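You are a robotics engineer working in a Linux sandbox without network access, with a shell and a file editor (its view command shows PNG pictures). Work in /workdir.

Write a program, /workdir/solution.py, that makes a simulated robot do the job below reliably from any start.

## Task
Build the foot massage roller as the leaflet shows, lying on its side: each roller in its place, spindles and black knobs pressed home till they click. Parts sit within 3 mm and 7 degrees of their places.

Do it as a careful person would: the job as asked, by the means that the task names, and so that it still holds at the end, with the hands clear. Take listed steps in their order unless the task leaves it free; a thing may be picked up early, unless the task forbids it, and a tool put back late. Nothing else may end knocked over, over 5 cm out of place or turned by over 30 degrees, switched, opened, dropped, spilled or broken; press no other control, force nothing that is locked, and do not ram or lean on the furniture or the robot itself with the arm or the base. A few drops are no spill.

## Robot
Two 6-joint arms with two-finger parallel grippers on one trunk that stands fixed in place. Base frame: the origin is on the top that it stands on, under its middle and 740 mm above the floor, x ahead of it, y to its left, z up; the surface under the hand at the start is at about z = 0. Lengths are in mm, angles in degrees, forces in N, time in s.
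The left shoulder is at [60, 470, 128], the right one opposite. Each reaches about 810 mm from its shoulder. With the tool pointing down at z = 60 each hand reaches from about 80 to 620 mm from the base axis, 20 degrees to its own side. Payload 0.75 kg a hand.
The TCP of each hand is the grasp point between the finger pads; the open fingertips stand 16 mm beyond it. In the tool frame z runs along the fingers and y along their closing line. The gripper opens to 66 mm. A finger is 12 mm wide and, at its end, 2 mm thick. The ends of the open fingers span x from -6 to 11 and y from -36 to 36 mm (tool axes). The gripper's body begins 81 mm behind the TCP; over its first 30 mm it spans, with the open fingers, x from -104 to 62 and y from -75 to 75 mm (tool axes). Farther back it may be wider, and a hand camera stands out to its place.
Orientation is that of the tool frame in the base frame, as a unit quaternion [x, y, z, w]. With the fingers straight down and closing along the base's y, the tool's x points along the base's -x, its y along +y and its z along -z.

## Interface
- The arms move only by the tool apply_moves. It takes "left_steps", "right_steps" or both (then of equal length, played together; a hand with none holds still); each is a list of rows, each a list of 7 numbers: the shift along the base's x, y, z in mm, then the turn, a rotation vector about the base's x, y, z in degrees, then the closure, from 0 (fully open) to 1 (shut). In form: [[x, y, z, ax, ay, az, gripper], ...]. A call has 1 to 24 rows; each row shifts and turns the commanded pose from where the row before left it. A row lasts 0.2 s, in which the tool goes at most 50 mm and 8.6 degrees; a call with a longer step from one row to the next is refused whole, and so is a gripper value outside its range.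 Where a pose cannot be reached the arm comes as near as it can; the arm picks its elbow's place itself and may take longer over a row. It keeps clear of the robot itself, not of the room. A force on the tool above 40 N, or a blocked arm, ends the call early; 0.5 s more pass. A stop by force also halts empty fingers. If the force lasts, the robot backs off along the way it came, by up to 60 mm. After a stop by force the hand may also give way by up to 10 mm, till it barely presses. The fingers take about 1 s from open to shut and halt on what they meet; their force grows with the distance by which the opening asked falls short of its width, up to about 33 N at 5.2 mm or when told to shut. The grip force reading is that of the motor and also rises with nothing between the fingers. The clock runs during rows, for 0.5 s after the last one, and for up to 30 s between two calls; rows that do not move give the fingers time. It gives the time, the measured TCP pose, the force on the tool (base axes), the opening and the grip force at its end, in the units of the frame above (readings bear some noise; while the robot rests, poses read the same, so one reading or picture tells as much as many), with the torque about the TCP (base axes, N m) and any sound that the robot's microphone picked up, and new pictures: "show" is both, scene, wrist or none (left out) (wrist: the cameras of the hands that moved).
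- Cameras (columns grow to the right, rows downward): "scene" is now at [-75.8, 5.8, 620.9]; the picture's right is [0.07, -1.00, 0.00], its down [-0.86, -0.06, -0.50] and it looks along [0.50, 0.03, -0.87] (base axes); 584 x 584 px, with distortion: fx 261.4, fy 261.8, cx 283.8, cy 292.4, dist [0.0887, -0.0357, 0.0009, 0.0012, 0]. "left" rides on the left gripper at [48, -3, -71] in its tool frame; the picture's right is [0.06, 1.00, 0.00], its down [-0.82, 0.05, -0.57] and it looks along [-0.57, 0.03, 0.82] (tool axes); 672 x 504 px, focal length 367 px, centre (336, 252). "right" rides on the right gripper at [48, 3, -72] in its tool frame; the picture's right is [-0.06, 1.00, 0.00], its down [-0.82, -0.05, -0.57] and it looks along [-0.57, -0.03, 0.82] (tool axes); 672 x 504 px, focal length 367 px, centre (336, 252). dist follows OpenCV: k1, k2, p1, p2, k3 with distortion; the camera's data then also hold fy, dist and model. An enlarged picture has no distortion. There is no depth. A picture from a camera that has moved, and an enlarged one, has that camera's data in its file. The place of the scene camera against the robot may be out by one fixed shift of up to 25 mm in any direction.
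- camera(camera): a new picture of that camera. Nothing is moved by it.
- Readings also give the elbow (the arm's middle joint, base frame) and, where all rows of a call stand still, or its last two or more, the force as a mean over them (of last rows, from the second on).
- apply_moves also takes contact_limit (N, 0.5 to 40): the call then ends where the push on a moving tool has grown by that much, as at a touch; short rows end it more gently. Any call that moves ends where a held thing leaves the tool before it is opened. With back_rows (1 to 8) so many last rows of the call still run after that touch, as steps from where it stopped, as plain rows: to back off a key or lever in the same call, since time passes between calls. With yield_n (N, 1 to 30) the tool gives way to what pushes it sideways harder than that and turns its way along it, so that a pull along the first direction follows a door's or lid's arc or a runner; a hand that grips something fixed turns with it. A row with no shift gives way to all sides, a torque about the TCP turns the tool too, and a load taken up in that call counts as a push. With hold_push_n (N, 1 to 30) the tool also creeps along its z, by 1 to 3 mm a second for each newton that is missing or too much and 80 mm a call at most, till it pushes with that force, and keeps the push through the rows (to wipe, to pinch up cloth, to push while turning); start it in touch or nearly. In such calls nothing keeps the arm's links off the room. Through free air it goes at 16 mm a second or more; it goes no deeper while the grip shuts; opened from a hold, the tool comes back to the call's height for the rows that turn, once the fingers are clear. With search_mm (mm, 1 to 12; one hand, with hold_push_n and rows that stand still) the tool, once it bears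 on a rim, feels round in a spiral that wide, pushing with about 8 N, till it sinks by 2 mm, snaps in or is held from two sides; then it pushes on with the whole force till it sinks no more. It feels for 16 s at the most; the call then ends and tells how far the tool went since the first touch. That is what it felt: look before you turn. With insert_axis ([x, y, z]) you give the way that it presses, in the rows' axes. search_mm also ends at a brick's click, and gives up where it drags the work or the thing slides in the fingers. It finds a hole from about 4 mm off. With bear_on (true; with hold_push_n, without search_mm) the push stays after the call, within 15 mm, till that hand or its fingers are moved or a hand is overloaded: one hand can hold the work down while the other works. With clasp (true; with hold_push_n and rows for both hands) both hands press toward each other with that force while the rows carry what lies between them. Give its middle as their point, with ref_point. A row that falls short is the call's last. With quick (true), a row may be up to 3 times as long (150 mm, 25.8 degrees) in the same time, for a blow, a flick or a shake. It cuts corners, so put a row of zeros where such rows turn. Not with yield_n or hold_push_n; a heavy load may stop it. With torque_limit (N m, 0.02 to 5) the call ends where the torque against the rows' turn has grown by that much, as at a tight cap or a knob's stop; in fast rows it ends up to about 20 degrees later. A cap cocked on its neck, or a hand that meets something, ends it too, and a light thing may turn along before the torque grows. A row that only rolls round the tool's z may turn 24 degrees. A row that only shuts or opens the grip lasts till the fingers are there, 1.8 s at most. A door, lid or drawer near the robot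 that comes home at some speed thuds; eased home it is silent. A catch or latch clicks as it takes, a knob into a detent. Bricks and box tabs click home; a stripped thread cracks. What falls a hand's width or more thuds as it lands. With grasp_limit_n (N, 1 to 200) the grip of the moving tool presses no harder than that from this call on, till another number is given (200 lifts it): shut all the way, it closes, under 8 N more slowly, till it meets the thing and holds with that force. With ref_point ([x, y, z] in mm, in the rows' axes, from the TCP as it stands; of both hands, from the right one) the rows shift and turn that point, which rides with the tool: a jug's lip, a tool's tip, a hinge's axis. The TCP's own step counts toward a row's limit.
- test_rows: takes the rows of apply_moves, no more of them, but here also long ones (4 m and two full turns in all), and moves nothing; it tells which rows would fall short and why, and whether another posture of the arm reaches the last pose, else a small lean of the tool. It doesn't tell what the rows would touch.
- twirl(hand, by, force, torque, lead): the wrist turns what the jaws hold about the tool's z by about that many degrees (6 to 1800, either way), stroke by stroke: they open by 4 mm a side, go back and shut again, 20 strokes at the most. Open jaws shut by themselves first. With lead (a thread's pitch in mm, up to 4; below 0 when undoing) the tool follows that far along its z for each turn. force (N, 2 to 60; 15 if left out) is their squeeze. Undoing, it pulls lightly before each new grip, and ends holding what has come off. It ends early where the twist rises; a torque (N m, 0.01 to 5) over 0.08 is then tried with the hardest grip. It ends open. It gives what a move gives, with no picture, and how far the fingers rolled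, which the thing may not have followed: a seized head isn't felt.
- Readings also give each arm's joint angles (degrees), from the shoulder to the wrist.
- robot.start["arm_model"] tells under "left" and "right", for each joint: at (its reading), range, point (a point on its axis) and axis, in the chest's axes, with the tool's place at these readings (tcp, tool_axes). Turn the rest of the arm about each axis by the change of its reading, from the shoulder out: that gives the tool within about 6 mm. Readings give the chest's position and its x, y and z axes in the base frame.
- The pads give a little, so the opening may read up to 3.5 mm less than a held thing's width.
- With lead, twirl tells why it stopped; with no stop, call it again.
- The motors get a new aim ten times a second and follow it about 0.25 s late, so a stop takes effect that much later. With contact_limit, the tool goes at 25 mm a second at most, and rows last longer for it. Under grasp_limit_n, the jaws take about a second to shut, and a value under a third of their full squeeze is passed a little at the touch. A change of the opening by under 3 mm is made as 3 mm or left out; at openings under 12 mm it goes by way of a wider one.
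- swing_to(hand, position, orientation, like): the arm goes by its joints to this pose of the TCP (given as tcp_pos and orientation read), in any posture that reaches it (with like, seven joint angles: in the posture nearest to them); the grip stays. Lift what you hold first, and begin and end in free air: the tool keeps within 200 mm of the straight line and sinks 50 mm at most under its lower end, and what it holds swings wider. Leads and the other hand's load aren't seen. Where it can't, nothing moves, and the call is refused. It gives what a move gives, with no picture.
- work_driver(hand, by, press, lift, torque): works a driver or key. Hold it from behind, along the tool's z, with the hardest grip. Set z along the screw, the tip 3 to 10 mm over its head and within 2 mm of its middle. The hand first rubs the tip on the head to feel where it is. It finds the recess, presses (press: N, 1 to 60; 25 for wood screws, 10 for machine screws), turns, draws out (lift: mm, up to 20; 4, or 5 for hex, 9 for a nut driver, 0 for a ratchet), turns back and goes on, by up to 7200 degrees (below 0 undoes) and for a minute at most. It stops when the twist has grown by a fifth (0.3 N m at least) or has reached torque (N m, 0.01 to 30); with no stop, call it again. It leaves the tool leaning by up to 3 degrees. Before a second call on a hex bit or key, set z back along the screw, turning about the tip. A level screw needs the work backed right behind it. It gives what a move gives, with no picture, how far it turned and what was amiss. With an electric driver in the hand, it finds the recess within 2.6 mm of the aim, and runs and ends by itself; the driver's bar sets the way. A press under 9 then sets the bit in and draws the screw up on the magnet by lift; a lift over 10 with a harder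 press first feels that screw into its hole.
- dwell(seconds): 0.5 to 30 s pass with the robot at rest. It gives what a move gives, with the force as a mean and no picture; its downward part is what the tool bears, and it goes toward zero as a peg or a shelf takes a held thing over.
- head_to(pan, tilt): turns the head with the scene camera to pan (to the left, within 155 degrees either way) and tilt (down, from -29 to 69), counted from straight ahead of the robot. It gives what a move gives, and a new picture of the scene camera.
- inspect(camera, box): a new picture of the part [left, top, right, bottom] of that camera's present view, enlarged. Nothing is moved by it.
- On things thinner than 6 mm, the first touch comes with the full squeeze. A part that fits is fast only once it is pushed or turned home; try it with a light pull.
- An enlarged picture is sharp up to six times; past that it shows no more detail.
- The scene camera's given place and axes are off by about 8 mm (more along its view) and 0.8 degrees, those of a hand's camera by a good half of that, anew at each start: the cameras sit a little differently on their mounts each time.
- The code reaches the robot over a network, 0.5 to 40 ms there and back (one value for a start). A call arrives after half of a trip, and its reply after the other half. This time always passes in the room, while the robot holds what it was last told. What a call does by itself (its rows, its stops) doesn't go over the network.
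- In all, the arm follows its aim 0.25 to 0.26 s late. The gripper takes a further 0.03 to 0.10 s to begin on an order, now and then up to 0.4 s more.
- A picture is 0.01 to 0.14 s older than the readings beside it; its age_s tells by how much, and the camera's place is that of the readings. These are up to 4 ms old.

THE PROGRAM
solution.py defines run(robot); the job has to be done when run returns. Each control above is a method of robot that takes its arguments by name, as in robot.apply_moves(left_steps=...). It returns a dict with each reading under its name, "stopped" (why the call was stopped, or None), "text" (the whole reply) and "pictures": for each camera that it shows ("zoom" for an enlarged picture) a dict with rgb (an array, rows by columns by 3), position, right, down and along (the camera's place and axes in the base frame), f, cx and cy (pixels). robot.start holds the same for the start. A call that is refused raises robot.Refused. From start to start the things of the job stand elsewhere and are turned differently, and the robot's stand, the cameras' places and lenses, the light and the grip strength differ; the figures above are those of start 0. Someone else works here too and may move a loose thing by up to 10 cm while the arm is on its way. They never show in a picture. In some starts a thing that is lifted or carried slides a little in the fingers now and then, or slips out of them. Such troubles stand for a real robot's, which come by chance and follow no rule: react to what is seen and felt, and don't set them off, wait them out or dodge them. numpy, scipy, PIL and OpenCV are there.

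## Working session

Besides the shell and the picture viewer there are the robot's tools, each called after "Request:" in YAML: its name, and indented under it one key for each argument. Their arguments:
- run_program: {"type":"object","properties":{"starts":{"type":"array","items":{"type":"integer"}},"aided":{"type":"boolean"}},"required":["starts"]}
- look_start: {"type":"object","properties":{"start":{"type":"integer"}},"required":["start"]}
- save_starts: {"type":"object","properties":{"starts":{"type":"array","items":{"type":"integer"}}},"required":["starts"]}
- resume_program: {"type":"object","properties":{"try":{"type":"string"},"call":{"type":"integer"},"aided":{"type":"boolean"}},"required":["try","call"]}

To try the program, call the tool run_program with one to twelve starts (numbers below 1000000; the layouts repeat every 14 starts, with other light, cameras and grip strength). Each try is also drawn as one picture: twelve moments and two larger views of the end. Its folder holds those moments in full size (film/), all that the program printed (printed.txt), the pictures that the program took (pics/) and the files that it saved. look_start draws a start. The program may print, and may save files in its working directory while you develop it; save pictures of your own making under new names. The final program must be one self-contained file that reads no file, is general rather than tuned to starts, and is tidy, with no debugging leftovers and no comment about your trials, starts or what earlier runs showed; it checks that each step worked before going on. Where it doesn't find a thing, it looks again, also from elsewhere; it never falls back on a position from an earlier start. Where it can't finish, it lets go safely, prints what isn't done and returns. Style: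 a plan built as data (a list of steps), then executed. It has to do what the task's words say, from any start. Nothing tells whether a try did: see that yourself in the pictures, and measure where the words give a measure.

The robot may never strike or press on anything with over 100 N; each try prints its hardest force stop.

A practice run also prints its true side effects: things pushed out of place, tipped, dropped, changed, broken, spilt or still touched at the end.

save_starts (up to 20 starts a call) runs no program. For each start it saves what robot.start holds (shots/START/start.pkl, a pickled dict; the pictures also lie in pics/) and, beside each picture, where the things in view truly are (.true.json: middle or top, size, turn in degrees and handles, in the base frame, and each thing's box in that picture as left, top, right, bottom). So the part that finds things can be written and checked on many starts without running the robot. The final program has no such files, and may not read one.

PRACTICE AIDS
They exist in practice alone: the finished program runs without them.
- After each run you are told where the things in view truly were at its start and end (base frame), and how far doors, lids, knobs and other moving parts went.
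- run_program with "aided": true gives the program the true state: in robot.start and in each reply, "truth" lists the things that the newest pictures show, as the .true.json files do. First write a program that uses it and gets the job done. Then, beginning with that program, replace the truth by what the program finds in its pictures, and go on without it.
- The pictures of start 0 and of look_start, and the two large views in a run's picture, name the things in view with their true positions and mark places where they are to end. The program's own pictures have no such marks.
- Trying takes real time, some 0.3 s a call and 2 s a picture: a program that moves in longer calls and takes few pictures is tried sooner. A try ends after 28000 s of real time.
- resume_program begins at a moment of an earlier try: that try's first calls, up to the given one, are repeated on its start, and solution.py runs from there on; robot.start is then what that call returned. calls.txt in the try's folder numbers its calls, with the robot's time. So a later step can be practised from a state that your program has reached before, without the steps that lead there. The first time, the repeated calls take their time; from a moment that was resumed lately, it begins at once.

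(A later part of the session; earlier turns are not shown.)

Request:
run_program:
  starts: [150,151,152,153,154,155,156,157,158,159,160,161]

```text
start 150: the program ran to its end; ended at 1453 s after 980 calls; force stops 0; side effects: none; picture: runs/054_start150/film.png
truly, at the start (base frame, mm): dark cheek middle [214.0, 143.0, 8.0], turned -122.0 degrees; pale cheek middle [89.0, 149.0, 7.0], turned -88.0 degrees; ball roller middle [199.0, 380.0, 18.0], turned -72.0 degrees; ribbed roller middle [131.0, 289.0, 18.0], turned -90.0 degrees; ball roller middle [227.0, 466.0, 18.0], turned -76.0 degrees; ribbed roller middle [191.0, -44.0, 18.0], turned -69.0 degrees; studded roller middle [64.0, 301.0, 18.0], turned -66.0 degrees; ribbed roller middle [216.0, 291.0, 18.0], turned -67.0 degrees; spool roller middle [97.0, -11.0, 27.0], turned -96.0 degrees; spool roller middle [90.0, -225.0, 27.0], turned -55.0 degrees; studded roller middle [24.0, -102.0, 18.0], turned -112.0 degrees; ball roller middle [219.0, -120.0, 18.0], turned -71.0 degrees; studded roller middle [107.0, -92.0, 18.0], turned -125.0 degrees; wooden spindle middle [361.0, 454.0, 78.0], turned -90.0 degrees; end knob middle [345.0, 71.0, 10.0], turned -109.0 degrees; wooden spindle middle [361.0, 410.0, 78.0], turned -90.0 degrees
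truly, at the end (base frame, mm): dark cheek middle [209.0, 145.0, 8.0], turned -118.0 degrees; pale cheek middle [209.0, 144.0, 131.0], turned -117.0 degrees; ball roller middle [247.0, 210.0, 106.0], turned -129.0 degrees; ball roller middle [177.0, 77.0, 70.0], turned 141.0 degrees; ribbed roller middle [247.0, 209.0, 70.0], turned -39.0 degrees; studded roller middle [228.0, 164.0, 70.0], turned 24.0 degrees; ribbed roller middle [228.0, 163.0, 34.0], turned 142.0 degrees; spool roller middle [206.0, 119.0, 97.0], turned -32.0 degrees; spool roller middle [206.0, 119.0, 43.0], turned -86.0 degrees; ball roller middle [248.0, 210.0, 34.0], turned -84.0 degrees; studded roller middle [178.0, 78.0, 34.0], turned -166.0 degrees; end knob middle [247.0, 210.0, 148.0], turned -111.0 degrees; end knob middle [229.0, 163.0, 148.0], turned -129.0 degrees; end knob middle [178.0, 77.0, 148.0], turned -84.0 degrees; end knob middle [205.0, 119.0, 148.0], turned -78.0 degrees; spindle rack middle [358.0, 389.0, 20.0], turned -90.0 degrees
The foot massage roller is built.

start 151: the program ran to its end; ended at 1635 s after 1092 calls; force stops 0; side effects: none; picture: runs/054_start151/film.png
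truly, at the start (base frame, mm): dark cheek middle [186.0, -20.0, 8.0], turned -103.0 degrees; pale cheek middle [90.0, -25.0, 7.0], turned -90.0 degrees; ball roller middle [201.0, 245.0, 18.0], turned -75.0 degrees; ribbed roller middle [90.0, 162.0, 18.0], turned -95.0 degrees; ball roller middle [31.0, 291.0, 18.0], turned -117.0 degrees; ribbed roller middle [288.0, -88.0, 18.0], turned -91.0 degrees; studded roller middle [122.0, 242.0, 18.0], turned -125.0 degrees; ribbed roller middle [212.0, 142.0, 18.0], turned -81.0 degrees; spool roller middle [17.0, -95.0, 27.0], turned -84.0 degrees; spool roller middle [18.0, -313.0, 27.0], turned -81.0 degrees; studded roller middle [-7.0, -198.0, 18.0], turned -115.0 degrees; ball roller middle [243.0, -259.0, 18.0], turned -63.0 degrees; studded roller middle [122.0, -301.0, 18.0], turned -74.0 degrees; wooden spindle middle [298.0, 210.0, 78.0], turned -73.0 degrees; end knob middle [386.0, -148.0, 10.0], turned -90.0 degrees; wooden spindle middle [310.0, 168.0, 78.0], turned -73.0 degrees
truly, at the end (base frame, mm): dark cheek middle [184.0, -27.0, 8.0], turned -103.0 degrees; pale cheek middle [184.0, -27.0, 131.0], turned -102.0 degrees; ball roller middle [204.0, 45.0, 34.0], turned -99.0 degrees; ribbed roller middle [197.0, -4.0, 106.0], turned -84.0 degrees; ball roller middle [204.0, 45.0, 106.0], turned -26.0 degrees; ribbed roller middle [198.0, -5.0, 34.0], turned 0.0 degrees; studded roller middle [198.0, -5.0, 70.0], turned -88.0 degrees; ribbed roller middle [203.0, 45.0, 70.0], turned -107.0 degrees; spool roller middle [186.0, -53.0, 43.0], turned -112.0 degrees; spool roller middle [187.0, -54.0, 97.0], turned -128.0 degrees; studded roller middle [171.0, -101.0, 106.0], turned -167.0 degrees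; ball roller middle [172.0, -101.0, 70.0], turned -76.0 degrees; studded roller middle [171.0, -101.0, 34.0], turned -105.0 degrees; end knob middle [204.0, 45.0, 148.0], turned -93.0 degrees; wooden spindle middle [187.0, -53.0, 76.0], turned -103.0 degrees; end knob middle [171.0, -101.0, 148.0], turned -167.0 degrees
the ribbed roller of layer 3 on spindle 2: the ribbed roller does not lie as it was seen
The foot massage roller is built.

start 152: the program ran to its end; ended at 1521 s after 1022 calls; force stops 0; side effects: none; picture: runs/054_start152/film.png
truly, at the start (base frame, mm): dark cheek middle [234.0, -39.0, 8.0], turned -105.0 degrees; pale cheek middle [116.0, -11.0, 7.0], turned -76.0 degrees; ball roller middle [230.0, 110.0, 18.0], turned -76.0 degrees; ribbed roller middle [99.0, 166.0, 18.0], turned -109.0 degrees; ball roller middle [48.0, 230.0, 18.0], turned -84.0 degrees; ribbed roller middle [339.0, -67.0, 18.0], turned -54.0 degrees; studded roller middle [135.0, 257.0, 18.0], turned -54.0 degrees; ribbed roller middle [320.0, 126.0, 18.0], turned -92.0 degrees; spool roller middle [24.0, -126.0, 27.0], turned -87.0 degrees; spool roller middle [4.0, -244.0, 27.0], turned -90.0 degrees; studded roller middle [139.0, -158.0, 18.0], turned -94.0 degrees; ball roller middle [225.0, -213.0, 18.0], turned -104.0 degrees; studded roller middle [83.0, -269.0, 18.0], turned -124.0 degrees; wooden spindle middle [307.0, 323.0, 78.0], turned -70.0 degrees; end knob middle [172.0, -223.0, 10.0], turned -67.0 degrees; wooden spindle middle [322.0, 282.0, 78.0], turned -70.0 degrees
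truly, at the end (base frame, mm): dark cheek middle [231.0, -38.0, 8.0], turned -104.0 degrees; pale cheek middle [231.0, -38.0, 131.0], turned -103.0 degrees; ball roller middle [253.0, 33.0, 34.0], turned -63.0 degrees; ribbed roller middle [245.0, -17.0, 106.0], turned -38.0 degrees; ball roller middle [252.0, 34.0, 106.0], turned -28.0 degrees; ribbed roller middle [246.0, -16.0, 34.0], turned 3.0 degrees; studded roller middle [245.0, -16.0, 70.0], turned 31.0 degrees; ribbed roller middle [253.0, 33.0, 70.0], turned -47.0 degrees; spool roller middle [234.0, -65.0, 43.0], turned -84.0 degrees; spool roller middle [234.0, -64.0, 97.0], turned -114.0 degrees; studded roller middle [217.0, -112.0, 34.0], turned -151.0 degrees; ball roller middle [217.0, -111.0, 70.0], turned -83.0 degrees; studded roller middle [218.0, -112.0, 106.0], turned 175.0 degrees; end knob middle [217.0, -112.0, 148.0], turned -83.0 degrees; end knob middle [245.0, -16.0, 148.0], turned 6.0 degrees; end knob middle [252.0, 34.0, 148.0], turned -17.0 degrees
The foot massage roller is built.

start 153: the program ran to its end; ended at 1602 s after 1047 calls; force stops 0; side effects: none; picture: runs/054_start153/film.png
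truly, at the start (base frame, mm): dark cheek middle [146.0, -2.0, 8.0], turned 88.0 degrees; pale cheek middle [253.0, -5.0, 7.0], turned 107.0 degrees; ball roller middle [127.0, -222.0, 18.0], turned 109.0 degrees; ribbed roller middle [236.0, -148.0, 18.0], turned 56.0 degrees; ball roller middle [252.0, -278.0, 18.0], turned 90.0 degrees; ribbed roller middle [193.0, 182.0, 18.0], turned 120.0 degrees; studded roller middle [306.0, -218.0, 18.0], turned 98.0 degrees; ribbed roller middle [77.0, -55.0, 18.0], turned 94.0 degrees; spool roller middle [358.0, 80.0, 27.0], turned 95.0 degrees; spool roller middle [245.0, 332.0, 27.0], turned 123.0 degrees; studded roller middle [98.0, 272.0, 18.0], turned 80.0 degrees; ball roller middle [126.0, 153.0, 18.0], turned 125.0 degrees; studded roller middle [236.0, 254.0, 18.0], turned 121.0 degrees; wooden spindle middle [40.0, -256.0, 78.0], turned 90.0 degrees; end knob middle [75.0, 80.0, 10.0], turned 63.0 degrees; wooden spindle middle [40.0, -212.0, 78.0], turned 90.0 degrees
truly, at the end (base frame, mm): dark cheek middle [242.0, 6.0, 8.0], turned 76.0 degrees; pale cheek middle [243.0, 5.0, 131.0], turned 76.0 degrees; ball roller middle [220.0, -66.0, 106.0], turned 30.0 degrees; ribbed roller middle [228.0, -15.0, 34.0], turned -21.0 degrees; ball roller middle [220.0, -65.0, 34.0], turned 143.0 degrees; ribbed roller middle [228.0, -17.0, 106.0], turned 155.0 degrees; studded roller middle [227.0, -16.0, 70.0], turned 113.0 degrees; ribbed roller middle [221.0, -66.0, 70.0], turned -52.0 degrees; spool roller middle [239.0, 32.0, 97.0], turned 33.0 degrees; spool roller middle [239.0, 32.0, 43.0], turned 157.0 degrees; studded roller middle [256.0, 80.0, 106.0], turned 133.0 degrees; ball roller middle [257.0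, 80.0, 70.0], turned -163.0 degrees; studded roller middle [256.0, 80.0, 34.0], turned 64.0 degrees; end knob middle [221.0, -66.0, 148.0], turned 85.0 degrees; end knob middle [256.0, 80.0, 148.0], turned 170.0 degrees; end knob middle [228.0, -16.0, 148.0], turned 147.0 degrees
the spool roller of layer 1 on spindle 3: the spool roller does not lie as it was seen
The foot massage roller is built.

start 154: the program ran to its end; ended at 1517 s after 1008 calls; force stops 0; side effects: none; picture: runs/054_start154/film.png
truly, at the start (base frame, mm): dark cheek middle [242.0, 9.0, 8.0], turned -96.0 degrees; pale cheek middle [130.0, 3.0, 7.0], turned -86.0 degrees; ball roller middle [153.0, 159.0, 18.0], turned -69.0 degrees; ribbed roller middle [81.0, 200.0, 18.0], turned -96.0 degrees; ball roller middle [183.0, 381.0, 18.0], turned -92.0 degrees; ribbed roller middle [235.0, -130.0, 18.0], turned -108.0 degrees; studded roller middle [55.0, 262.0, 18.0], turned -114.0 degrees; ribbed roller middle [248.0, 188.0, 18.0], turned -68.0 degrees; spool roller middle [99.0, -160.0, 27.0], turned -112.0 degrees; spool roller middle [127.0, -300.0, 27.0], turned -117.0 degrees; studded roller middle [-15.0, -129.0, 18.0], turned -88.0 degrees; ball roller middle [251.0, -198.0, 18.0], turned -98.0 degrees; studded roller middle [183.0, -234.0, 18.0], turned -85.0 degrees; wooden spindle middle [349.0, 325.0, 78.0], turned -94.0 degrees; end knob middle [352.0, -105.0, 10.0], turned -111.0 degrees; wooden spindle middle [346.0, 281.0, 78.0], turned -94.0 degrees
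truly, at the end (base frame, mm): dark cheek middle [238.0, 2.0, 8.0], turned -94.0 degrees; pale cheek middle [238.0, 2.0, 131.0], turned -94.0 degrees; ball roller middle [246.0, 77.0, 34.0], turned -60.0 degrees; ribbed roller middle [247.0, 76.0, 70.0], turned -20.0 degrees; ball roller middle [246.0, 77.0, 106.0], turned 65.0 degrees; ribbed roller middle [249.0, 27.0, 106.0], turned -173.0 degrees; studded roller middle [248.0, 27.0, 70.0], turned -44.0 degrees; ribbed roller middle [248.0, 26.0, 34.0], turned -157.0 degrees; spool roller middle [246.0, -23.0, 97.0], turned -176.0 degrees; spool roller middle [245.0, -23.0, 43.0], turned -88.0 degrees; studded roller middle [237.0, -73.0, 106.0], turned -112.0 degrees; ball roller middle [236.0, -72.0, 70.0], turned -82.0 degrees; studded roller middle [236.0, -73.0, 34.0], turned -94.0 degrees; end knob middle [248.0, 27.0, 148.0], turned -131.0 degrees; wooden spindle middle [245.0, -23.0, 76.0], turned -75.0 degrees; end knob middle [247.0, 77.0, 148.0], turned -84.0 degrees
the ribbed roller of layer 1 on spindle 2: the ribbed roller does not lie as it was seen
The foot massage roller is built.

start 155: the program ran to its end; ended at 1602 s after 1083 calls; force stops 0; side effects: none; picture: runs/054_start155/film.png
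truly, at the start (base frame, mm): dark cheek middle [234.0, -5.0, 8.0], turned -96.0 degrees; pale cheek middle [97.0, 17.0, 7.0], turned -93.0 degrees; ball roller middle [110.0, 186.0, 18.0], turned -108.0 degrees; ribbed roller middle [207.0, 135.0, 18.0], turned -69.0 degrees; ball roller middle [122.0, 342.0, 18.0], turned -106.0 degrees; ribbed roller middle [232.0, -159.0, 18.0], turned -125.0 degrees; studded roller middle [133.0, 274.0, 18.0], turned -88.0 degrees; ribbed roller middle [209.0, 206.0, 18.0], turned -101.0 degrees; spool roller middle [96.0, -164.0, 27.0], turned -81.0 degrees; spool roller middle [17.0, -277.0, 27.0], turned -117.0 degrees; studded roller middle [10.0, -111.0, 18.0], turned -114.0 degrees; ball roller middle [190.0, -235.0, 18.0], turned -101.0 degrees; studded roller middle [181.0, -322.0, 18.0], turned -88.0 degrees; wooden spindle middle [299.0, 300.0, 78.0], turned -80.0 degrees; end knob middle [368.0, -61.0, 10.0], turned -115.0 degrees; wooden spindle middle [306.0, 257.0, 78.0], turned -80.0 degrees
truly, at the end (base frame, mm): dark cheek middle [231.0, 2.0, 8.0], turned -97.0 degrees; pale cheek middle [231.0, 3.0, 131.0], turned -97.0 degrees; ball roller middle [245.0, 76.0, 34.0], turned -105.0 degrees; ribbed roller middle [243.0, 26.0, 106.0], turned 33.0 degrees; ball roller middle [245.0, 76.0, 106.0], turned -24.0 degrees; ribbed roller middle [243.0, 26.0, 34.0], turned -172.0 degrees; studded roller middle [243.0, 25.0, 70.0], turned -141.0 degrees; ribbed roller middle [244.0, 76.0, 70.0], turned -150.0 degrees; spool roller middle [237.0, -24.0, 43.0], turned -163.0 degrees; spool roller middle [236.0, -24.0, 97.0], turned 149.0 degrees; studded roller middle [226.0, -73.0, 106.0], turned -170.0 degrees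; ball roller middle [225.0, -73.0, 70.0], turned -76.0 degrees; studded roller middle [226.0, -73.0, 34.0], turned -125.0 degrees; wooden spindle middle [226.0, -73.0, 76.0], turned -87.0 degrees; end knob middle [244.0, 76.0, 148.0], turned -165.0 degrees; wooden spindle middle [237.0, -24.0, 76.0], turned -66.0 degrees
the ribbed roller of layer 1 on spindle 2: the ribbed roller does not lie as it was seen
The foot massage roller is built.

start 156: the program ran to its end; ended at 1497 s after 994 calls; force stops 0; side effects: none; picture: runs/054_start156/film.png
truly, at the start (base frame, mm): dark cheek middle [198.0, 13.0, 8.0], turned -83.0 degrees; pale cheek middle [107.0, 42.0, 7.0], turned -86.0 degrees; ball roller middle [279.0, 300.0, 18.0], turned -83.0 degrees; ribbed roller middle [113.0, 208.0, 18.0], turned -92.0 degrees; ball roller middle [22.0, 303.0, 18.0], turned -117.0 degrees; ribbed roller middle [222.0, -154.0, 18.0], turned -80.0 degrees; studded roller middle [170.0, 279.0, 18.0], turned -99.0 degrees; ribbed roller middle [211.0, 157.0, 18.0], turned -67.0 degrees; spool roller middle [156.0, -137.0, 27.0], turned -83.0 degrees; spool roller middle [130.0, -323.0, 27.0], turned -114.0 degrees; studded roller middle [73.0, -242.0, 18.0], turned -89.0 degrees; ball roller middle [240.0, -224.0, 18.0], turned -72.0 degrees; studded roller middle [227.0, -342.0, 18.0], turned -82.0 degrees; end knob middle [339.0, -48.0, 10.0], turned -85.0 degrees; wooden spindle middle [360.0, 304.0, 78.0], turned -92.0 degrees; end knob middle [342.0, -180.0, 10.0], turned -96.0 degrees
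truly, at the end (base frame, mm): dark cheek middle [199.0, 8.0, 8.0], turned -82.0 degrees; pale cheek middle [199.0, 8.0, 131.0], turned -82.0 degrees; ball roller middle [192.0, 82.0, 34.0], turned -118.0 degrees; ribbed roller middle [192.0, 82.0, 70.0], turned -54.0 degrees; ribbed roller middle [203.0, 33.0, 106.0], turned -102.0 degrees; studded roller middle [204.0, 33.0, 70.0], turned -61.0 degrees; ribbed roller middle [204.0, 34.0, 34.0], turned -169.0 degrees; spool roller middle [212.0, -15.0, 43.0], turned -94.0 degrees; spool roller middle [211.0, -16.0, 97.0], turned -144.0 degrees; studded roller middle [214.0, -67.0, 106.0], turned -153.0 degrees; ball roller middle [213.0, -67.0, 70.0], turned -40.0 degrees; studded roller middle [213.0, -66.0, 34.0], turned -45.0 degrees; wooden spindle middle [213.0, -66.0, 76.0], turned -121.0 degrees; end knob middle [192.0, 82.0, 148.0], turned -114.0 degrees; wooden spindle middle [211.0, -16.0, 76.0], turned -130.0 degrees; end knob middle [204.0, 33.0, 148.0], turned -103.0 degrees
the studded roller of layer 2 on spindle 2: the studded roller does not lie as it was seen
The foot massage roller is built.

start 157: the program ran to its end; ended at 1424 s after 948 calls; force stops 0; side effects: none; picture: runs/054_start157/film.png
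truly, at the start (base frame, mm): dark cheek middle [234.0, 12.0, 8.0], turned -101.0 degrees; pale cheek middle [107.0, -9.0, 7.0], turned -90.0 degrees; ball roller middle [187.0, 200.0, 18.0], turned -66.0 degrees; ribbed roller middle [85.0, 186.0, 18.0], turned -112.0 degrees; ball roller middle [231.0, 357.0, 18.0], turned -76.0 degrees; ribbed roller middle [185.0, -156.0, 18.0], turned -82.0 degrees; studded roller middle [187.0, 280.0, 18.0], turned -112.0 degrees; ribbed roller middle [264.0, 161.0, 18.0], turned -69.0 degrees; spool roller middle [69.0, -153.0, 27.0], turned -62.0 degrees; spool roller middle [41.0, -253.0, 27.0], turned -57.0 degrees; studded roller middle [147.0, -235.0, 18.0], turned -97.0 degrees; ball roller middle [244.0, -216.0, 18.0], turned -75.0 degrees; studded roller middle [201.0, -299.0, 18.0], turned -93.0 degrees; wooden spindle middle [338.0, 345.0, 78.0], turned -92.0 degrees; end knob middle [327.0, -132.0, 10.0], turned -96.0 degrees; wooden spindle middle [337.0, 301.0, 78.0], turned -92.0 degrees
truly, at the end (base frame, mm): dark cheek middle [230.0, 7.0, 8.0], turned -99.0 degrees; pale cheek middle [229.0, 8.0, 131.0], turned -99.0 degrees; ball roller middle [246.0, 81.0, 34.0], turned -48.0 degrees; ribbed roller middle [245.0, 80.0, 70.0], turned -75.0 degrees; ball roller middle [245.0, 80.0, 106.0], turned -148.0 degrees; ribbed roller middle [243.0, 30.0, 106.0], turned -132.0 degrees; studded roller middle [242.0, 30.0, 70.0], turned 173.0 degrees; ribbed roller middle [242.0, 31.0, 34.0], turned 146.0 degrees; spool roller middle [234.0, -20.0, 43.0], turned -141.0 degrees; spool roller middle [234.0, -20.0, 97.0], turned -147.0 degrees; studded roller middle [221.0, -68.0, 34.0], turned -71.0 degrees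; ball roller middle [221.0, -67.0, 70.0], turned -59.0 degrees; studded roller middle [222.0, -68.0, 106.0], turned -98.0 degrees; wooden spindle middle [221.0, -68.0, 76.0], turned -109.0 degrees; end knob middle [245.0, 81.0, 148.0], turned -134.0 degrees; wooden spindle middle [234.0, -19.0, 76.0], turned -89.0 degrees
The foot massage roller is built.

start 158: the program ran to its end; ended at 1628 s after 1044 calls; force stops 0; side effects: none; picture: runs/054_start158/film.png
truly, at the start (base frame, mm): dark cheek middle [124.0, 24.0, 8.0], turned 92.0 degrees; pale cheek middle [292.0, -45.0, 7.0], turned 90.0 degrees; ball roller middle [170.0, -227.0, 18.0], turned 66.0 degrees; ribbed roller middle [191.0, -50.0, 18.0], turned 82.0 degrees; ball roller middle [170.0, -301.0, 18.0], turned 121.0 degrees; ribbed roller middle [200.0, 80.0, 18.0], turned 68.0 degrees; studded roller middle [256.0, -254.0, 18.0], turned 87.0 degrees; ribbed roller middle [148.0, -126.0, 18.0], turned 96.0 degrees; spool roller middle [276.0, 178.0, 27.0], turned 116.0 degrees; spool roller middle [198.0, 361.0, 27.0], turned 75.0 degrees; studded roller middle [340.0, 234.0, 18.0], turned 92.0 degrees; ball roller middle [172.0, 183.0, 18.0], turned 84.0 degrees; studded roller middle [100.0, 326.0, 18.0], turned 87.0 degrees; wooden spindle middle [76.0, -274.0, 78.0], turned 104.0 degrees; end knob middle [19.0, 177.0, 10.0], turned 86.0 degrees; wooden spindle middle [65.0, -231.0, 78.0], turned 104.0 degrees
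truly, at the end (base frame, mm): dark cheek middle [250.0, 1.0, 8.0], turned 74.0 degrees; pale cheek middle [250.0, 1.0, 131.0], turned 74.0 degrees; ball roller middle [225.0, -70.0, 34.0], turned 112.0 degrees; ribbed roller middle [235.0, -21.0, 34.0], turned -59.0 degrees; ball roller middle [226.0, -70.0, 106.0], turned 141.0 degrees; ribbed roller middle [236.0, -21.0, 106.0], turned 127.0 degrees; studded roller middle [235.0, -21.0, 70.0], turned 95.0 degrees; ribbed roller middle [226.0, -70.0, 70.0], turned 45.0 degrees; spool roller middle [249.0, 27.0, 43.0], turned 31.0 degrees; spool roller middle [249.0, 27.0, 97.0], turned -13.0 degrees; studded roller middle [268.0, 73.0, 34.0], turned 87.0 degrees; ball roller middle [267.0, 74.0, 70.0], turned 42.0 degrees; studded roller middle [267.0, 73.0, 106.0], turned -171.0 degrees; end knob middle [268.0, 74.0, 148.0], turned 142.0 degrees; end knob middle [235.0, -21.0, 148.0], turned 137.0 degrees; end knob middle [226.0, -70.0, 148.0], turned 163.0 degrees
The foot massage roller is built.

start 159: the program ran to its end; ended at 1471 s after 986 calls; force stops 0; side effects: none; picture: runs/054_start159/film.png
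truly, at the start (base frame, mm): dark cheek middle [225.0, -6.0, 8.0], turned -79.0 degrees; pale cheek middle [102.0, -75.0, 7.0], turned -87.0 degrees; ball roller middle [196.0, 312.0, 18.0], turned -117.0 degrees; ribbed roller middle [43.0, 124.0, 18.0], turned -71.0 degrees; ball roller middle [194.0, 214.0, 18.0], turned -95.0 degrees; ribbed roller middle [194.0, -163.0, 18.0], turned -81.0 degrees; studded roller middle [21.0, 246.0, 18.0], turned -104.0 degrees; ribbed roller middle [126.0, 188.0, 18.0], turned -75.0 degrees; spool roller middle [29.0, -111.0, 27.0], turned -79.0 degrees; spool roller middle [222.0, -355.0, 27.0], turned -114.0 degrees; studded roller middle [57.0, -229.0, 18.0], turned -99.0 degrees; ball roller middle [187.0, -238.0, 18.0], turned -80.0 degrees; studded roller middle [206.0, -296.0, 18.0], turned -72.0 degrees; wooden spindle middle [330.0, 307.0, 78.0], turned -105.0 degrees; end knob middle [253.0, -191.0, 10.0], turned -76.0 degrees; wooden spindle middle [318.0, 265.0, 78.0], turned -105.0 degrees
truly, at the end (base frame, mm): dark cheek middle [222.0, -1.0, 8.0], turned -81.0 degrees; pale cheek middle [222.0, -1.0, 131.0], turned -81.0 degrees; ball roller middle [212.0, 74.0, 106.0], turned -148.0 degrees; ribbed roller middle [226.0, 24.0, 106.0], turned -65.0 degrees; ball roller middle [213.0, 73.0, 34.0], turned -72.0 degrees; ribbed roller middle [213.0, 73.0, 70.0], turned -118.0 degrees; studded roller middle [238.0, -74.0, 106.0], turned -34.0 degrees; ribbed roller middle [226.0, 25.0, 34.0], turned 16.0 degrees; spool roller middle [234.0, -24.0, 97.0], turned -144.0 degrees; spool roller middle [233.0, -25.0, 43.0], turned -55.0 degrees; studded roller middle [225.0, 25.0, 70.0], turned -139.0 degrees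; ball roller middle [237.0, -74.0, 70.0], turned -37.0 degrees; studded roller middle [238.0, -75.0, 34.0], turned -75.0 degrees; end knob middle [213.0, 73.0, 148.0], turned -101.0 degrees; wooden spindle middle [234.0, -24.0, 76.0], turned -90.0 degrees; end knob middle [237.0, -75.0, 148.0], turned -100.0 degrees
The foot massage roller is built.

start 160: the program ran to its end; ended at 1417 s after 943 calls; force stops 0; side effects: none; picture: runs/054_start160/film.png
truly, at the start (base frame, mm): dark cheek middle [268.0, 44.0, 8.0], turned -94.0 degrees; pale cheek middle [161.0, 43.0, 7.0], turned -102.0 degrees; ball roller middle [217.0, 285.0, 18.0], turned -105.0 degrees; ribbed roller middle [66.0, 182.0, 18.0], turned -115.0 degrees; ball roller middle [23.0, 298.0, 18.0], turned -107.0 degrees; ribbed roller middle [235.0, -138.0, 18.0], turned -108.0 degrees; studded roller middle [138.0, 263.0, 18.0], turned -63.0 degrees; ribbed roller middle [180.0, 200.0, 18.0], turned -97.0 degrees; spool roller middle [8.0, -95.0, 27.0], turned -64.0 degrees; spool roller middle [156.0, -309.0, 27.0], turned -106.0 degrees; studded roller middle [126.0, -106.0, 18.0], turned -61.0 degrees; ball roller middle [205.0, -202.0, 18.0], turned -92.0 degrees; studded roller middle [105.0, -231.0, 18.0], turned -53.0 degrees; end knob middle [311.0, -87.0, 10.0], turned -96.0 degrees; wooden spindle middle [312.0, 329.0, 78.0], turned -103.0 degrees; end knob middle [312.0, -156.0, 10.0], turned -94.0 degrees
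truly, at the end (base frame, mm): dark cheek middle [264.0, 46.0, 8.0], turned -93.0 degrees; pale cheek middle [264.0, 46.0, 131.0], turned -93.0 degrees; ball roller middle [271.0, 121.0, 34.0], turned -177.0 degrees; ribbed roller middle [271.0, 121.0, 70.0], turned -60.0 degrees; ball roller middle [271.0, 121.0, 106.0], turned -2.0 degrees; ribbed roller middle [273.0, 70.0, 106.0], turned -179.0 degrees; studded roller middle [274.0, 70.0, 70.0], turned -89.0 degrees; ribbed roller middle [274.0, 70.0, 34.0], turned -135.0 degrees; spool roller middle [272.0, 20.0, 97.0], turned -132.0 degrees; spool roller middle [271.0, 20.0, 43.0], turned 32.0 degrees; studded roller middle [264.0, -30.0, 34.0], turned -85.0 degrees; ball roller middle [264.0, -29.0, 70.0], turned -71.0 degrees; studded roller middle [264.0, -30.0, 106.0], turned -134.0 degrees; wooden spindle middle [264.0, -29.0, 76.0], turned -83.0 degrees; end knob middle [271.0, 121.0, 148.0], turned -150.0 degrees; end knob middle [274.0, 70.0, 148.0], turned -13.0 degrees
The foot massage roller is built.

start 161: the program ran to its end; ended at 1437 s after 942 calls; force stops 0; side effects: none; picture: runs/054_start161/film.png
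truly, at the start (base frame, mm): dark cheek middle [209.0, -1.0, 8.0], turned -81.0 degrees; pale cheek middle [101.0, 18.0, 7.0], turned -91.0 degrees; ball roller middle [205.0, 254.0, 18.0], turned -116.0 degrees; ribbed roller middle [64.0, 176.0, 18.0], turned -95.0 degrees; ball roller middle [30.0, 260.0, 18.0], turned -122.0 degrees; ribbed roller middle [126.0, -155.0, 18.0], turned -88.0 degrees; studded roller middle [166.0, 328.0, 18.0], turned -107.0 degrees; ribbed roller middle [211.0, 171.0, 18.0], turned -75.0 degrees; spool roller middle [27.0, -100.0, 27.0], turned -102.0 degrees; spool roller middle [-2.0, -276.0, 27.0], turned -124.0 degrees; studded roller middle [52.0, -192.0, 18.0], turned -96.0 degrees; ball roller middle [224.0, -216.0, 18.0], turned -106.0 degrees; studded roller middle [353.0, -258.0, 18.0], turned -65.0 degrees; wooden spindle middle [343.0, 213.0, 78.0], turned -107.0 degrees; end knob middle [304.0, -37.0, 10.0], turned -82.0 degrees; wooden spindle middle [330.0, 171.0, 78.0], turned -107.0 degrees
truly, at the end (base frame, mm): dark cheek middle [210.0, -7.0, 8.0], turned -80.0 degrees; pale cheek middle [209.0, -7.0, 131.0], turned -80.0 degrees; ball roller middle [200.0, 68.0, 34.0], turned -114.0 degrees; ribbed roller middle [201.0, 68.0, 70.0], turned -63.0 degrees; ribbed roller middle [213.0, 19.0, 106.0], turned -169.0 degrees; studded roller middle [214.0, 19.0, 70.0], turned -128.0 degrees; ribbed roller middle [213.0, 20.0, 34.0], turned -86.0 degrees; spool roller middle [222.0, -31.0, 43.0], turned -146.0 degrees; spool roller middle [223.0, -30.0, 97.0], turned 140.0 degrees; studded roller middle [227.0, -80.0, 106.0], turned -125.0 degrees; ball roller middle [226.0, -81.0, 70.0], turned -156.0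 degrees; studded roller middle [225.0, -80.0, 34.0], turned -39.0 degrees; end knob middle [226.0, -80.0, 148.0], turned -51.0 degrees; end knob middle [201.0, 68.0, 148.0], turned -78.0 degrees; end knob middle [222.0, -30.0, 148.0], turned -8.0 degrees; end knob middle [214.0, 19.0, 148.0], turned -146.0 degrees
the ball roller of layer 2 on spindle 4: the ball roller does not lie as it was seen
The foot massage roller is built.
```

View /workdir/runs/054_start158/film.png

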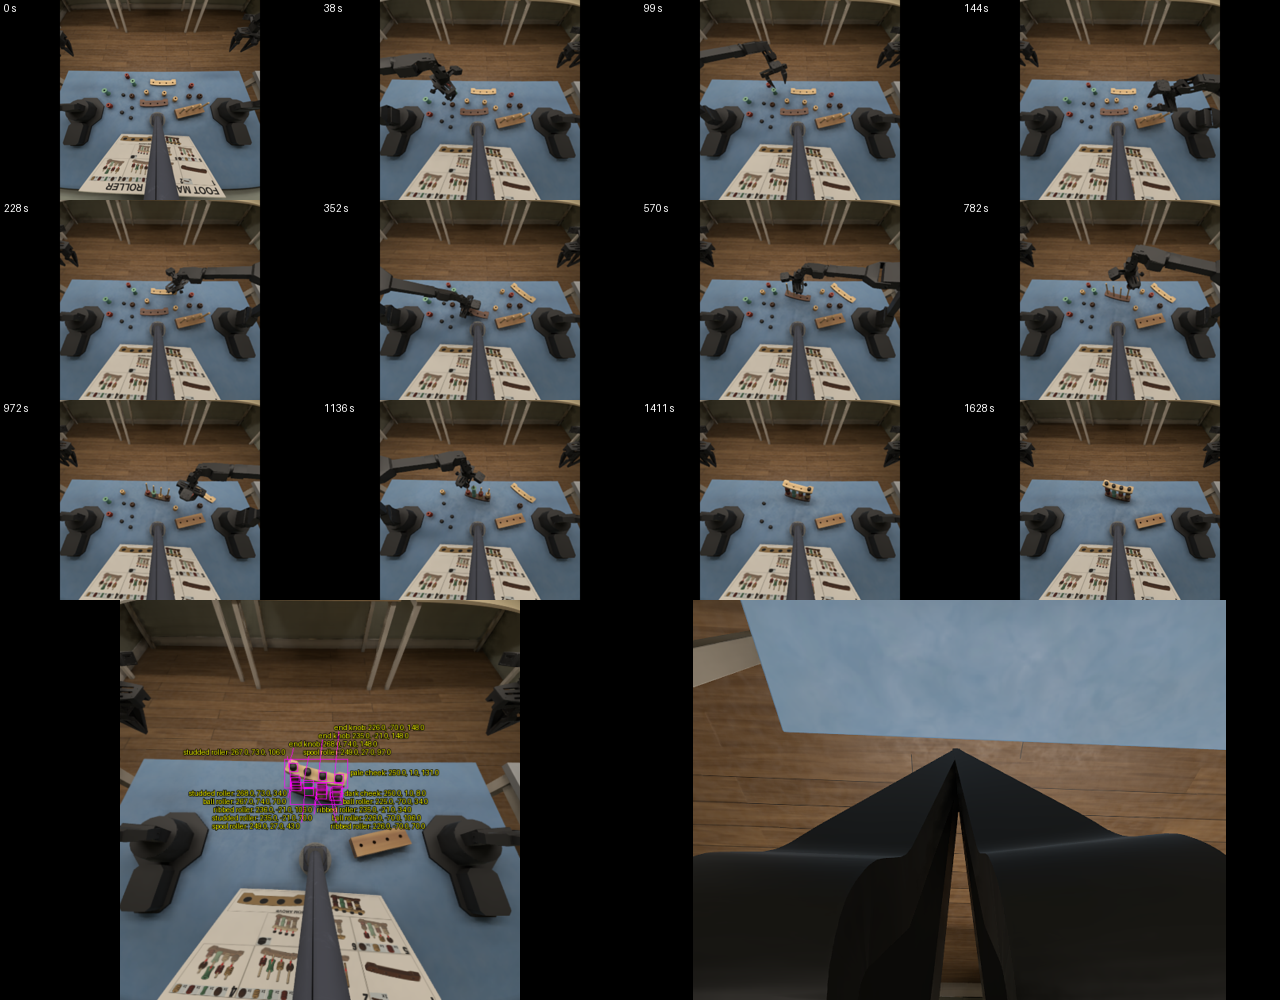

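```bash
cd /workdir; ls runs/054_start158 runs/054_start158/film; ls runs/054_start158/pics | head -5; ls dev | head -80; du -sh runs; df -h /workdir | tail -1
```

```text
runs/054_start158:
calls.txt
film
film.png
pics
printed.txt
solution.py

runs/054_start158/film:
00_0s.png
01_38s.png
02_99s.png
03_144s.png
04_228s.png
05_352s.png
06_570s.png
07_782s.png
08_972s.png
09_1136s.png
10_1411s.png
11_1628s.png
000_left.json
000_left.png
000_right.json
000_right.png
000_scene.json
a.png
ana.py
b.png
ba0.py
ba1.py
ba2.py
build.py
cast.pkl
col.pkl
dbg.py
drop0.txt
e1.py
e10.py
e11.py
e12.py
e13.py
e14.py
e15.py
e16.py
e17.py
e18.py
e19.py
e2.py
e20.py
e21.py
e22.py
e23.py
e24.py
e25.py
e26.py
e27.py
e28.py
e29.py
e3.py
e30.py
e31.py
e32.py
e33.py
e34.py
e4.py
e5.py
e6.py
e7.py
e8.py
e9.py
exp
final_v1.py
fr1.py
fr2.py
geo0.py
kin0.py
kin1.py
layouts.pkl
m1.png
m2.png
m3.png
meas1.py
mem.txt
memlog.sh
mk.py
mont.py
o0.txt
o1.txt
o2.txt
o3.txt
obs.pkl
ov.py
plan_new.txt
plan_old.txt
plot.py
sol.py
sol_old.py
src
src_bak1
src_bak2
src_bak3
src_bak4
src_bak5
staged0.pkl
staged1.pkl
13G	runs
/dev/vda        252G   15G   67G  18% /
```

```bash
cd /workdir; tail -5 runs/054_start158/calls.txt | cut -c1-250; for s in $(seq 150 161); do echo $s $(grep -c -i "snap\|click" runs/054_start$s/calls.txt) $(grep -c -i "thud\|left the tool" runs/054_start$s/calls.txt); done
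python3 - <<'EOF'
import glob,cv2,numpy as np
ims=[]
for s in range(150,162):
    f=sorted(glob.glob(f'/workdir/runs/054_start{s}/film/*.png'))[-1]
    im=cv2.imread(f); h,w=im.shape[:2]
    im=im[int(h*.3):int(h*.8),int(w*.17):int(w*.83)]
    im=cv2.resize(im,None,fx=1.05,fy=1.05,interpolation=cv2.INTER_CUBIC)
    cv2.putText(im,str(s),(5,20),0,.7,(0,255,255),2); ims.append(im)
cv2.imwrite('/workdir/dev/ends054.png',np.vstack([np.hstack(ims[i:i+4]) for i in range(0,12,4)]))
EOF
```

```text
1040 1622.1 s apply_moves
1041 1626.9 s apply_moves
1042 1627.8 s apply_moves
1043 1627.8 s inspect
1044 1627.9 s inspect
150 0 0
151 0 0
152 0 0
153 0 0
154 0 0
155 0 0
156 0 0
157 0 0
158 0 0
159 0 0
160 0 0
161 0 0
```

View /workdir/dev/ends054.png

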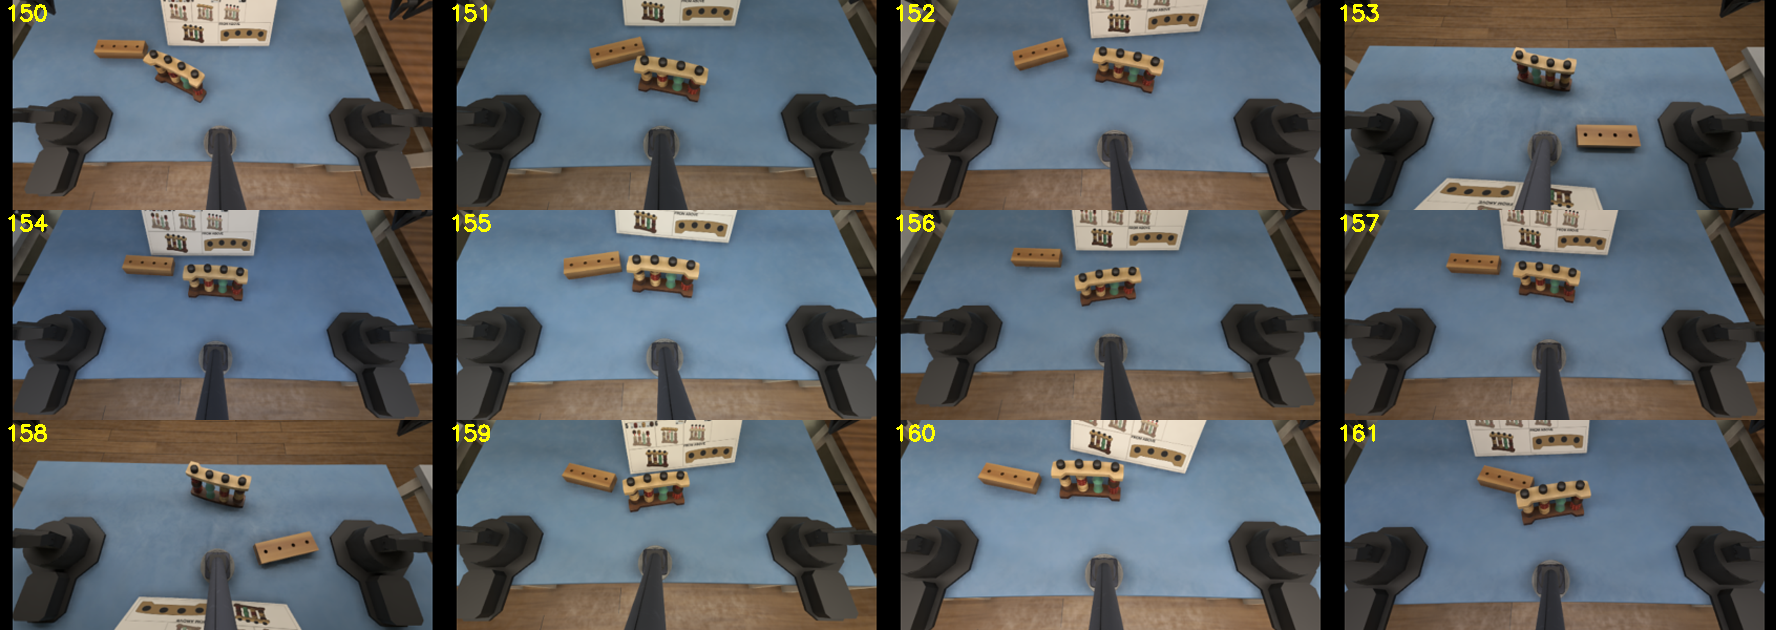

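```bash
cd /workdir/dev; sed -n 112,268p src/30_arm.py; sed -n 66,138p src/50_routes.py
```

```text
    def forearm_skin(self, hand):
        _, points, axes = self.chain(self.solve(hand) + self.errors[:6])
        line = np.linspace(points[2], points[3], 20)
        return np.vstack([line + axes[2] * aside - [0, 0, 35] for aside in (-30, -15, 0, 15, 30)])


class Arm(Linkage):
    """Moves one arm. Its joints are soft, so it keeps count of how far each trails its aim."""

    def __init__(self, robot, side):
        super().__init__(side, robot.start)
        self.robot, self.lag, self.closure, self.clicks = robot, np.zeros(6), 0.0, 0
        self.load = None  # the thing in the fingers, in the hand's frame
        self.take_readings(robot.start)

    def take_readings(self, reply):
        self.angles = self.angles_read(reply)
        self.gap = reply[f"{self.side}_finger_gap"]
        self.push = reply[f"{self.side}_ft_force"][2]
        self.clicks += "snap" in str(reply.get("heard"))

    @property
    def hand(self):
        return self.hand_at(self.angles)

    @property
    def aim(self):
        return self.angles + self.lag

    def send(self, aims, free=True, **limits):
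        """Leads the joints' aims through these angles; a stop on the way is a setback.

        Where the hand is free, the way that the joints really go tells something about their lag.
        """
        rows, last = [], self.aim
        for aim in aims:
            size = twist_between(self.chain(last)[0], self.chain(aim)[0]) / sigmas(40, 7)
            pieces = int(max(np.linalg.norm(size[:3]), np.linalg.norm(size[3:]))) + 1
            poses = [self.chain(angles)[0] for angles in np.linspace(last, aim, pieces + 1)]
            rows += [twist_between(a, b) / sigmas(1, 1) for a, b in zip(poses, poses[1:])]
            last = aim
        rows = [[*map(float, row), self.closure] for row in rows + [np.zeros(6)]]
        before = expected = self.angles
        for aim in aims:
            expected = np.clip(expected, aim - JOINT_FRICTION, aim + JOINT_FRICTION)
        for first in range(0, len(rows), 24):
            reply = self.robot.apply_moves(**{f"{self.side}_steps": rows[first:first + 24]}, **limits)
            self.take_readings(reply)
            if reply["stopped"]:
                self.lag = np.zeros(6)
            if self.load and self.gap < 4:
                kind, self.load = self.load.kind, None
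                raise Setback(f"the {kind} slipped out of the fingers")
            if reply["stopped"]:
                raise Setback(f"the {self.side} arm was stopped: {reply['stopped']}")
        trust = 0.8 if abs(self.angles - before).max() > 3 * DEG else LAG_TRUST
        self.lag = last - self.angles + free * trust * (self.angles - expected)

    def follow(self, hands, **limits):
        path = [self.angles] + [self.angles_for(hand) for hand in hands]
        aims, lag = [], self.lag
        for a, b in zip(path, path[1:]):
            lag = np.where(abs(b - a) > 0.1 * DEG, np.sign(b - a) * JOINT_FRICTION, lag)
            aims.append(b + lag)
        self.send(aims, **limits)

    def line(self, goal, step=20, **limits):
        start = self.hand
        way = twist_between(start, goal)
        count = int(max(np.linalg.norm(way[:3]) / step, np.linalg.norm(way[3:]) / (5 * DEG))) + 1
        hands = np.array([screw(way * (k + 1) / count, start[:3, 3]) @ start for k in range(count)])
        if self.leeway(goal) < min(-2.5, self.leeway(start)):
            raise Setback("that is out of the arm's reach")
        self.follow(hands, **limits)

    def miss(self, goal, point=(0, 0, 0)):
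        return twist_between(self.hand @ shift(*point), goal @ shift(*point))

    def nudge(self, goal, point, tolerance, free=True):
        """One small step toward the goal. Each joint that moves adds scatter, so it moves only those worth it."""
        miss = self.miss(goal, point) / tolerance
        rates = self.rates(self.angles + self.errors[:6], carry(self.hand, point)) / tolerance[:, None]

        def outcome(joints):
            used = rates[:, joints]
            turns = np.linalg.solve(used.T @ used + np.eye(len(joints)) / (3 * DEG) ** 2, used.T @ miss)
            reverses = np.sign(turns) * self.lag[joints] < 0.3 * JOINT_FRICTION[joints]
            scatter = used * JOINT_SCATTER[joints] * np.where(reverses, 1.2, 1)
            return ((used @ turns - miss) ** 2).sum() + (scatter ** 2).sum() + 0.25 * len(joints), joints, turns

        _, joints, turns = min(map(outcome, JOINT_SETS), key=lambda result: result[0])
        aim = self.angles + np.clip(self.lag, -0.6 * JOINT_FRICTION, 0.6 * JOINT_FRICTION)
        aim[joints] = self.angles[joints] + turns + np.sign(turns) * JOINT_FRICTION[joints]
        self.send([aim], free)

    def settle(self, goal, tolerance, point=(0, 0, 0), tries=14):
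        """Brings a point of the hand within tolerance of where the goal puts it."""
        for attempt in range(tries):
            if np.all(abs(self.miss(goal, point)) < tolerance * (1 + attempt / tries)):
                return
            if self.push > 22:
                raise Setback(f"the {self.side} hand has landed on something")
            self.nudge(goal, point, tolerance)

    def shoulder_arc(self, point):
        """How a point of the hand moves for each radian that the shoulder leans."""
        return self.rates(self.angles + self.errors[:6], carry(self.hand, point))[:3, 1]

    def dip(self, point, depth):
        """Lowers a point of the hand by the shoulder alone, which strays least."""
        lean = -depth / self.shoulder_arc(point)[2]
        aim = self.aim
        aim[1] = self.angles[1] + lean + np.sign(lean) * JOINT_FRICTION[1]
        self.send([aim], free=False)

    def relax(self):
        """Stops pushing on whatever the hand touches."""
        if np.any(abs(self.lag) > 1.2 * JOINT_FRICTION):
            self.send([self.angles + np.clip(self.lag, -0.8 * JOINT_FRICTION, 0.8 * JOINT_FRICTION)])

    def bear_down(self, point, step=4, most=28):
        """Pushes straight down with a point of the hand, by steps of so many newtons, till something clicks."""
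        turns = -step * self.rates(self.angles + self.errors[:6], carry(self.hand, point))[2] / JOINT_STIFFNESS
        first, lag, clicks, start = self.aim, self.lag, self.clicks, self.hand
        aim = first
        while self.clicks == clicks and np.all(abs(aim - first) <= abs(turns) * (most / step - 0.5)):
            aim = aim + turns
            self.send([aim], free=False)
            if np.linalg.norm(self.miss(start, point)) > 9:
                break
        self.send(np.linspace(aim, first, 5)[1:])
        self.lag = lag
        if self.clicks == clicks:
            raise Setback("no click was heard")

    def grip(self, gap):
        self.closure = float(np.clip(1 - gap / FULL_GAP, 0, 1))
        self.send([self.aim])

    def lens(self):
        lens = Lens(self.picture, self.hand @ self.camera_on_hand)
        lens.hide_fingers(self.hand, self.gap)
        return lens

    def look(self):
        lens = self.lens()
        view = View(self.robot.camera(camera=self.side)["pictures"][self.side], lens.pose)
        view.hidden = lens.hidden
        return view


def pointing(heading, tilt=0.0):
    """A hand that points down, its camera looking along the heading, and tilted that way."""
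    return turn("z", heading) @ turn("y", 180 - tilt)

        cost = arm.strain(hands, slack).max() + hands[:, 2, 3].max() / 40 + 5 * abs(bulge)
        routes.append((cost, hands))
    cost, hands = min(routes, key=lambda option: option[0])
    return hands if np.isfinite(cost) else None


def travel(arm, terrain, goal, headroom=HEADROOM):
    """Goes straight up as far as needed, across, and straight down to the goal."""
    for margin in (WIDE, *NARROW):
        hands = route(arm, terrain, arm.hand, goal, moving_skin(arm.gap, arm.load), headroom, margin)
        if hands is not None:
            break
    else:
        raise Setback(f"the {arm.side} arm finds no way there")
    if hands[0, 2, 3] > arm.hand[2, 3] + 3:
        arm.line(hands[0], 12)
    arm.follow(hands[1:])
    if np.any(abs(arm.miss(hands[-1])) > sigmas(3, 2)):
        arm.line(hands[-1])
    if hands[-1, 2, 3] > goal[2, 3] + 3:
        arm.line(goal, 12)


def park(arm, terrain):
    if np.any(abs(arm.miss(arm.berth)) > sigmas(25, 12)):
        travel(arm, terrain, arm.berth)


def go_to_look(arm, terrain, targets, gain, random, headroom=30):
    """Takes the hand's camera to where it gains most, of poses that look at the targets; tells whether it went."""
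    lens, skin, options = arm.lens(), hand_skin(arm.gap), []
    for target in targets:
        bearing = np.arctan2(*(target - arm.shoulder)[1::-1]) / DEG
        hand = pointing(bearing + random.uniform(-130, 130), random.uniform(-15, 45))
        hand = shift(*(target - hand[:3, :3] @ [-0.3, 0, 1] * random.uniform(70, 260))) @ hand
        if arm.leeway(hand) > 3 and not rise_needed(arm, terrain, hand, skin, headroom):
            lens.pose = hand @ arm.camera_on_hand
            options.append((gain(arm, lens, hand) - 0.3 * arm.strain(hand), hand))
    for merit, hand in sorted(options, key=lambda option: -option[0]):
        if np.isfinite(merit) and route(arm, terrain, arm.hand, hand, skin, headroom) is not None:
            travel(arm, terrain, hand, headroom)
            return True
    return False


def look_around(arms, terrain, things, kind, first_eye):
    """Looks for a part with the hands' cameras, above all where that eye could not tell it from the things."""
    random, solids = np.random.default_rng(), [solid for thing in things for solid in thing.solids]
    places = grid(span(-60, 600, 20), span(-600, 600, 20), [20])
    unseen = 1 + 50.0 * rays_blocked(first_eye, places, solids, 40)

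    def in_sight(lens):
        seen = lens.shows(places) & (np.linalg.norm(places - lens.eye, axis=1) < 480)
        seen[seen] = ~rays_blocked(lens.eye, places[seen], solids)
        return seen

    for arm in arms:
        found = []
        for _ in range(5):
            targets = random.choice(places, 150, p=unseen / unseen.sum())
            if not found and go_to_look(arm, terrain, targets,
                                        lambda _, lens, __: unseen @ in_sight(lens) / 40, random):
                view = arm.look()
                unseen[in_sight(view)] *= 0.2
                with contextlib.suppress(Setback):
                    table = open_table(view)[0] & ~view.hidden
                    for thing in things:
                        cross_off(view, table, thing)
                    found = find_things(view, table, [], Counter([kind]))
        park(arm, terrain)
        if found:
            return found
    return []
```

```bash
cd /workdir; ls runs | head -8; ls runs/001*/pics | head -40; ls *.png dev/*.png 2>/dev/null | head -30
```

```text
002_start5
003_start5
004_start12
004_start5
005_start5
006_start5
007_start5
008_start5
dev/a.png
dev/b.png
dev/ends054.png
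dev/m1.png
dev/m2.png
dev/m3.pngls: cannot access 'runs/001*/pics': No such file or directory
```

```bash
cd /workdir; ls; ls runs/002_start5/pics | head -30; for d in runs/002_start5 runs/003_start5; do echo $d; grep -n "inspect\|head_to" $d/calls.txt | head -8; done
```

```text
dev
pics
runs
shots
solution.py
start0
000_left.json
000_left.png
000_right.json
000_right.png
000_scene.json
000_scene.png
001_scene.json
001_scene.png
002_zoom.json
002_zoom.png
003_zoom.json
003_zoom.png
004_zoom.json
004_zoom.png
005_zoom.json
005_zoom.png
006_zoom.json
006_zoom.png
runs/002_start5
1:1 1.2 s head_to
2:2 1.4 s inspect
3:3 1.4 s inspect
4:4 1.5 s inspect
5:5 1.5 s inspect
6:6 1.5 s inspect
runs/003_start5
6:6 4.9 s inspect
7:7 4.9 s inspect
```

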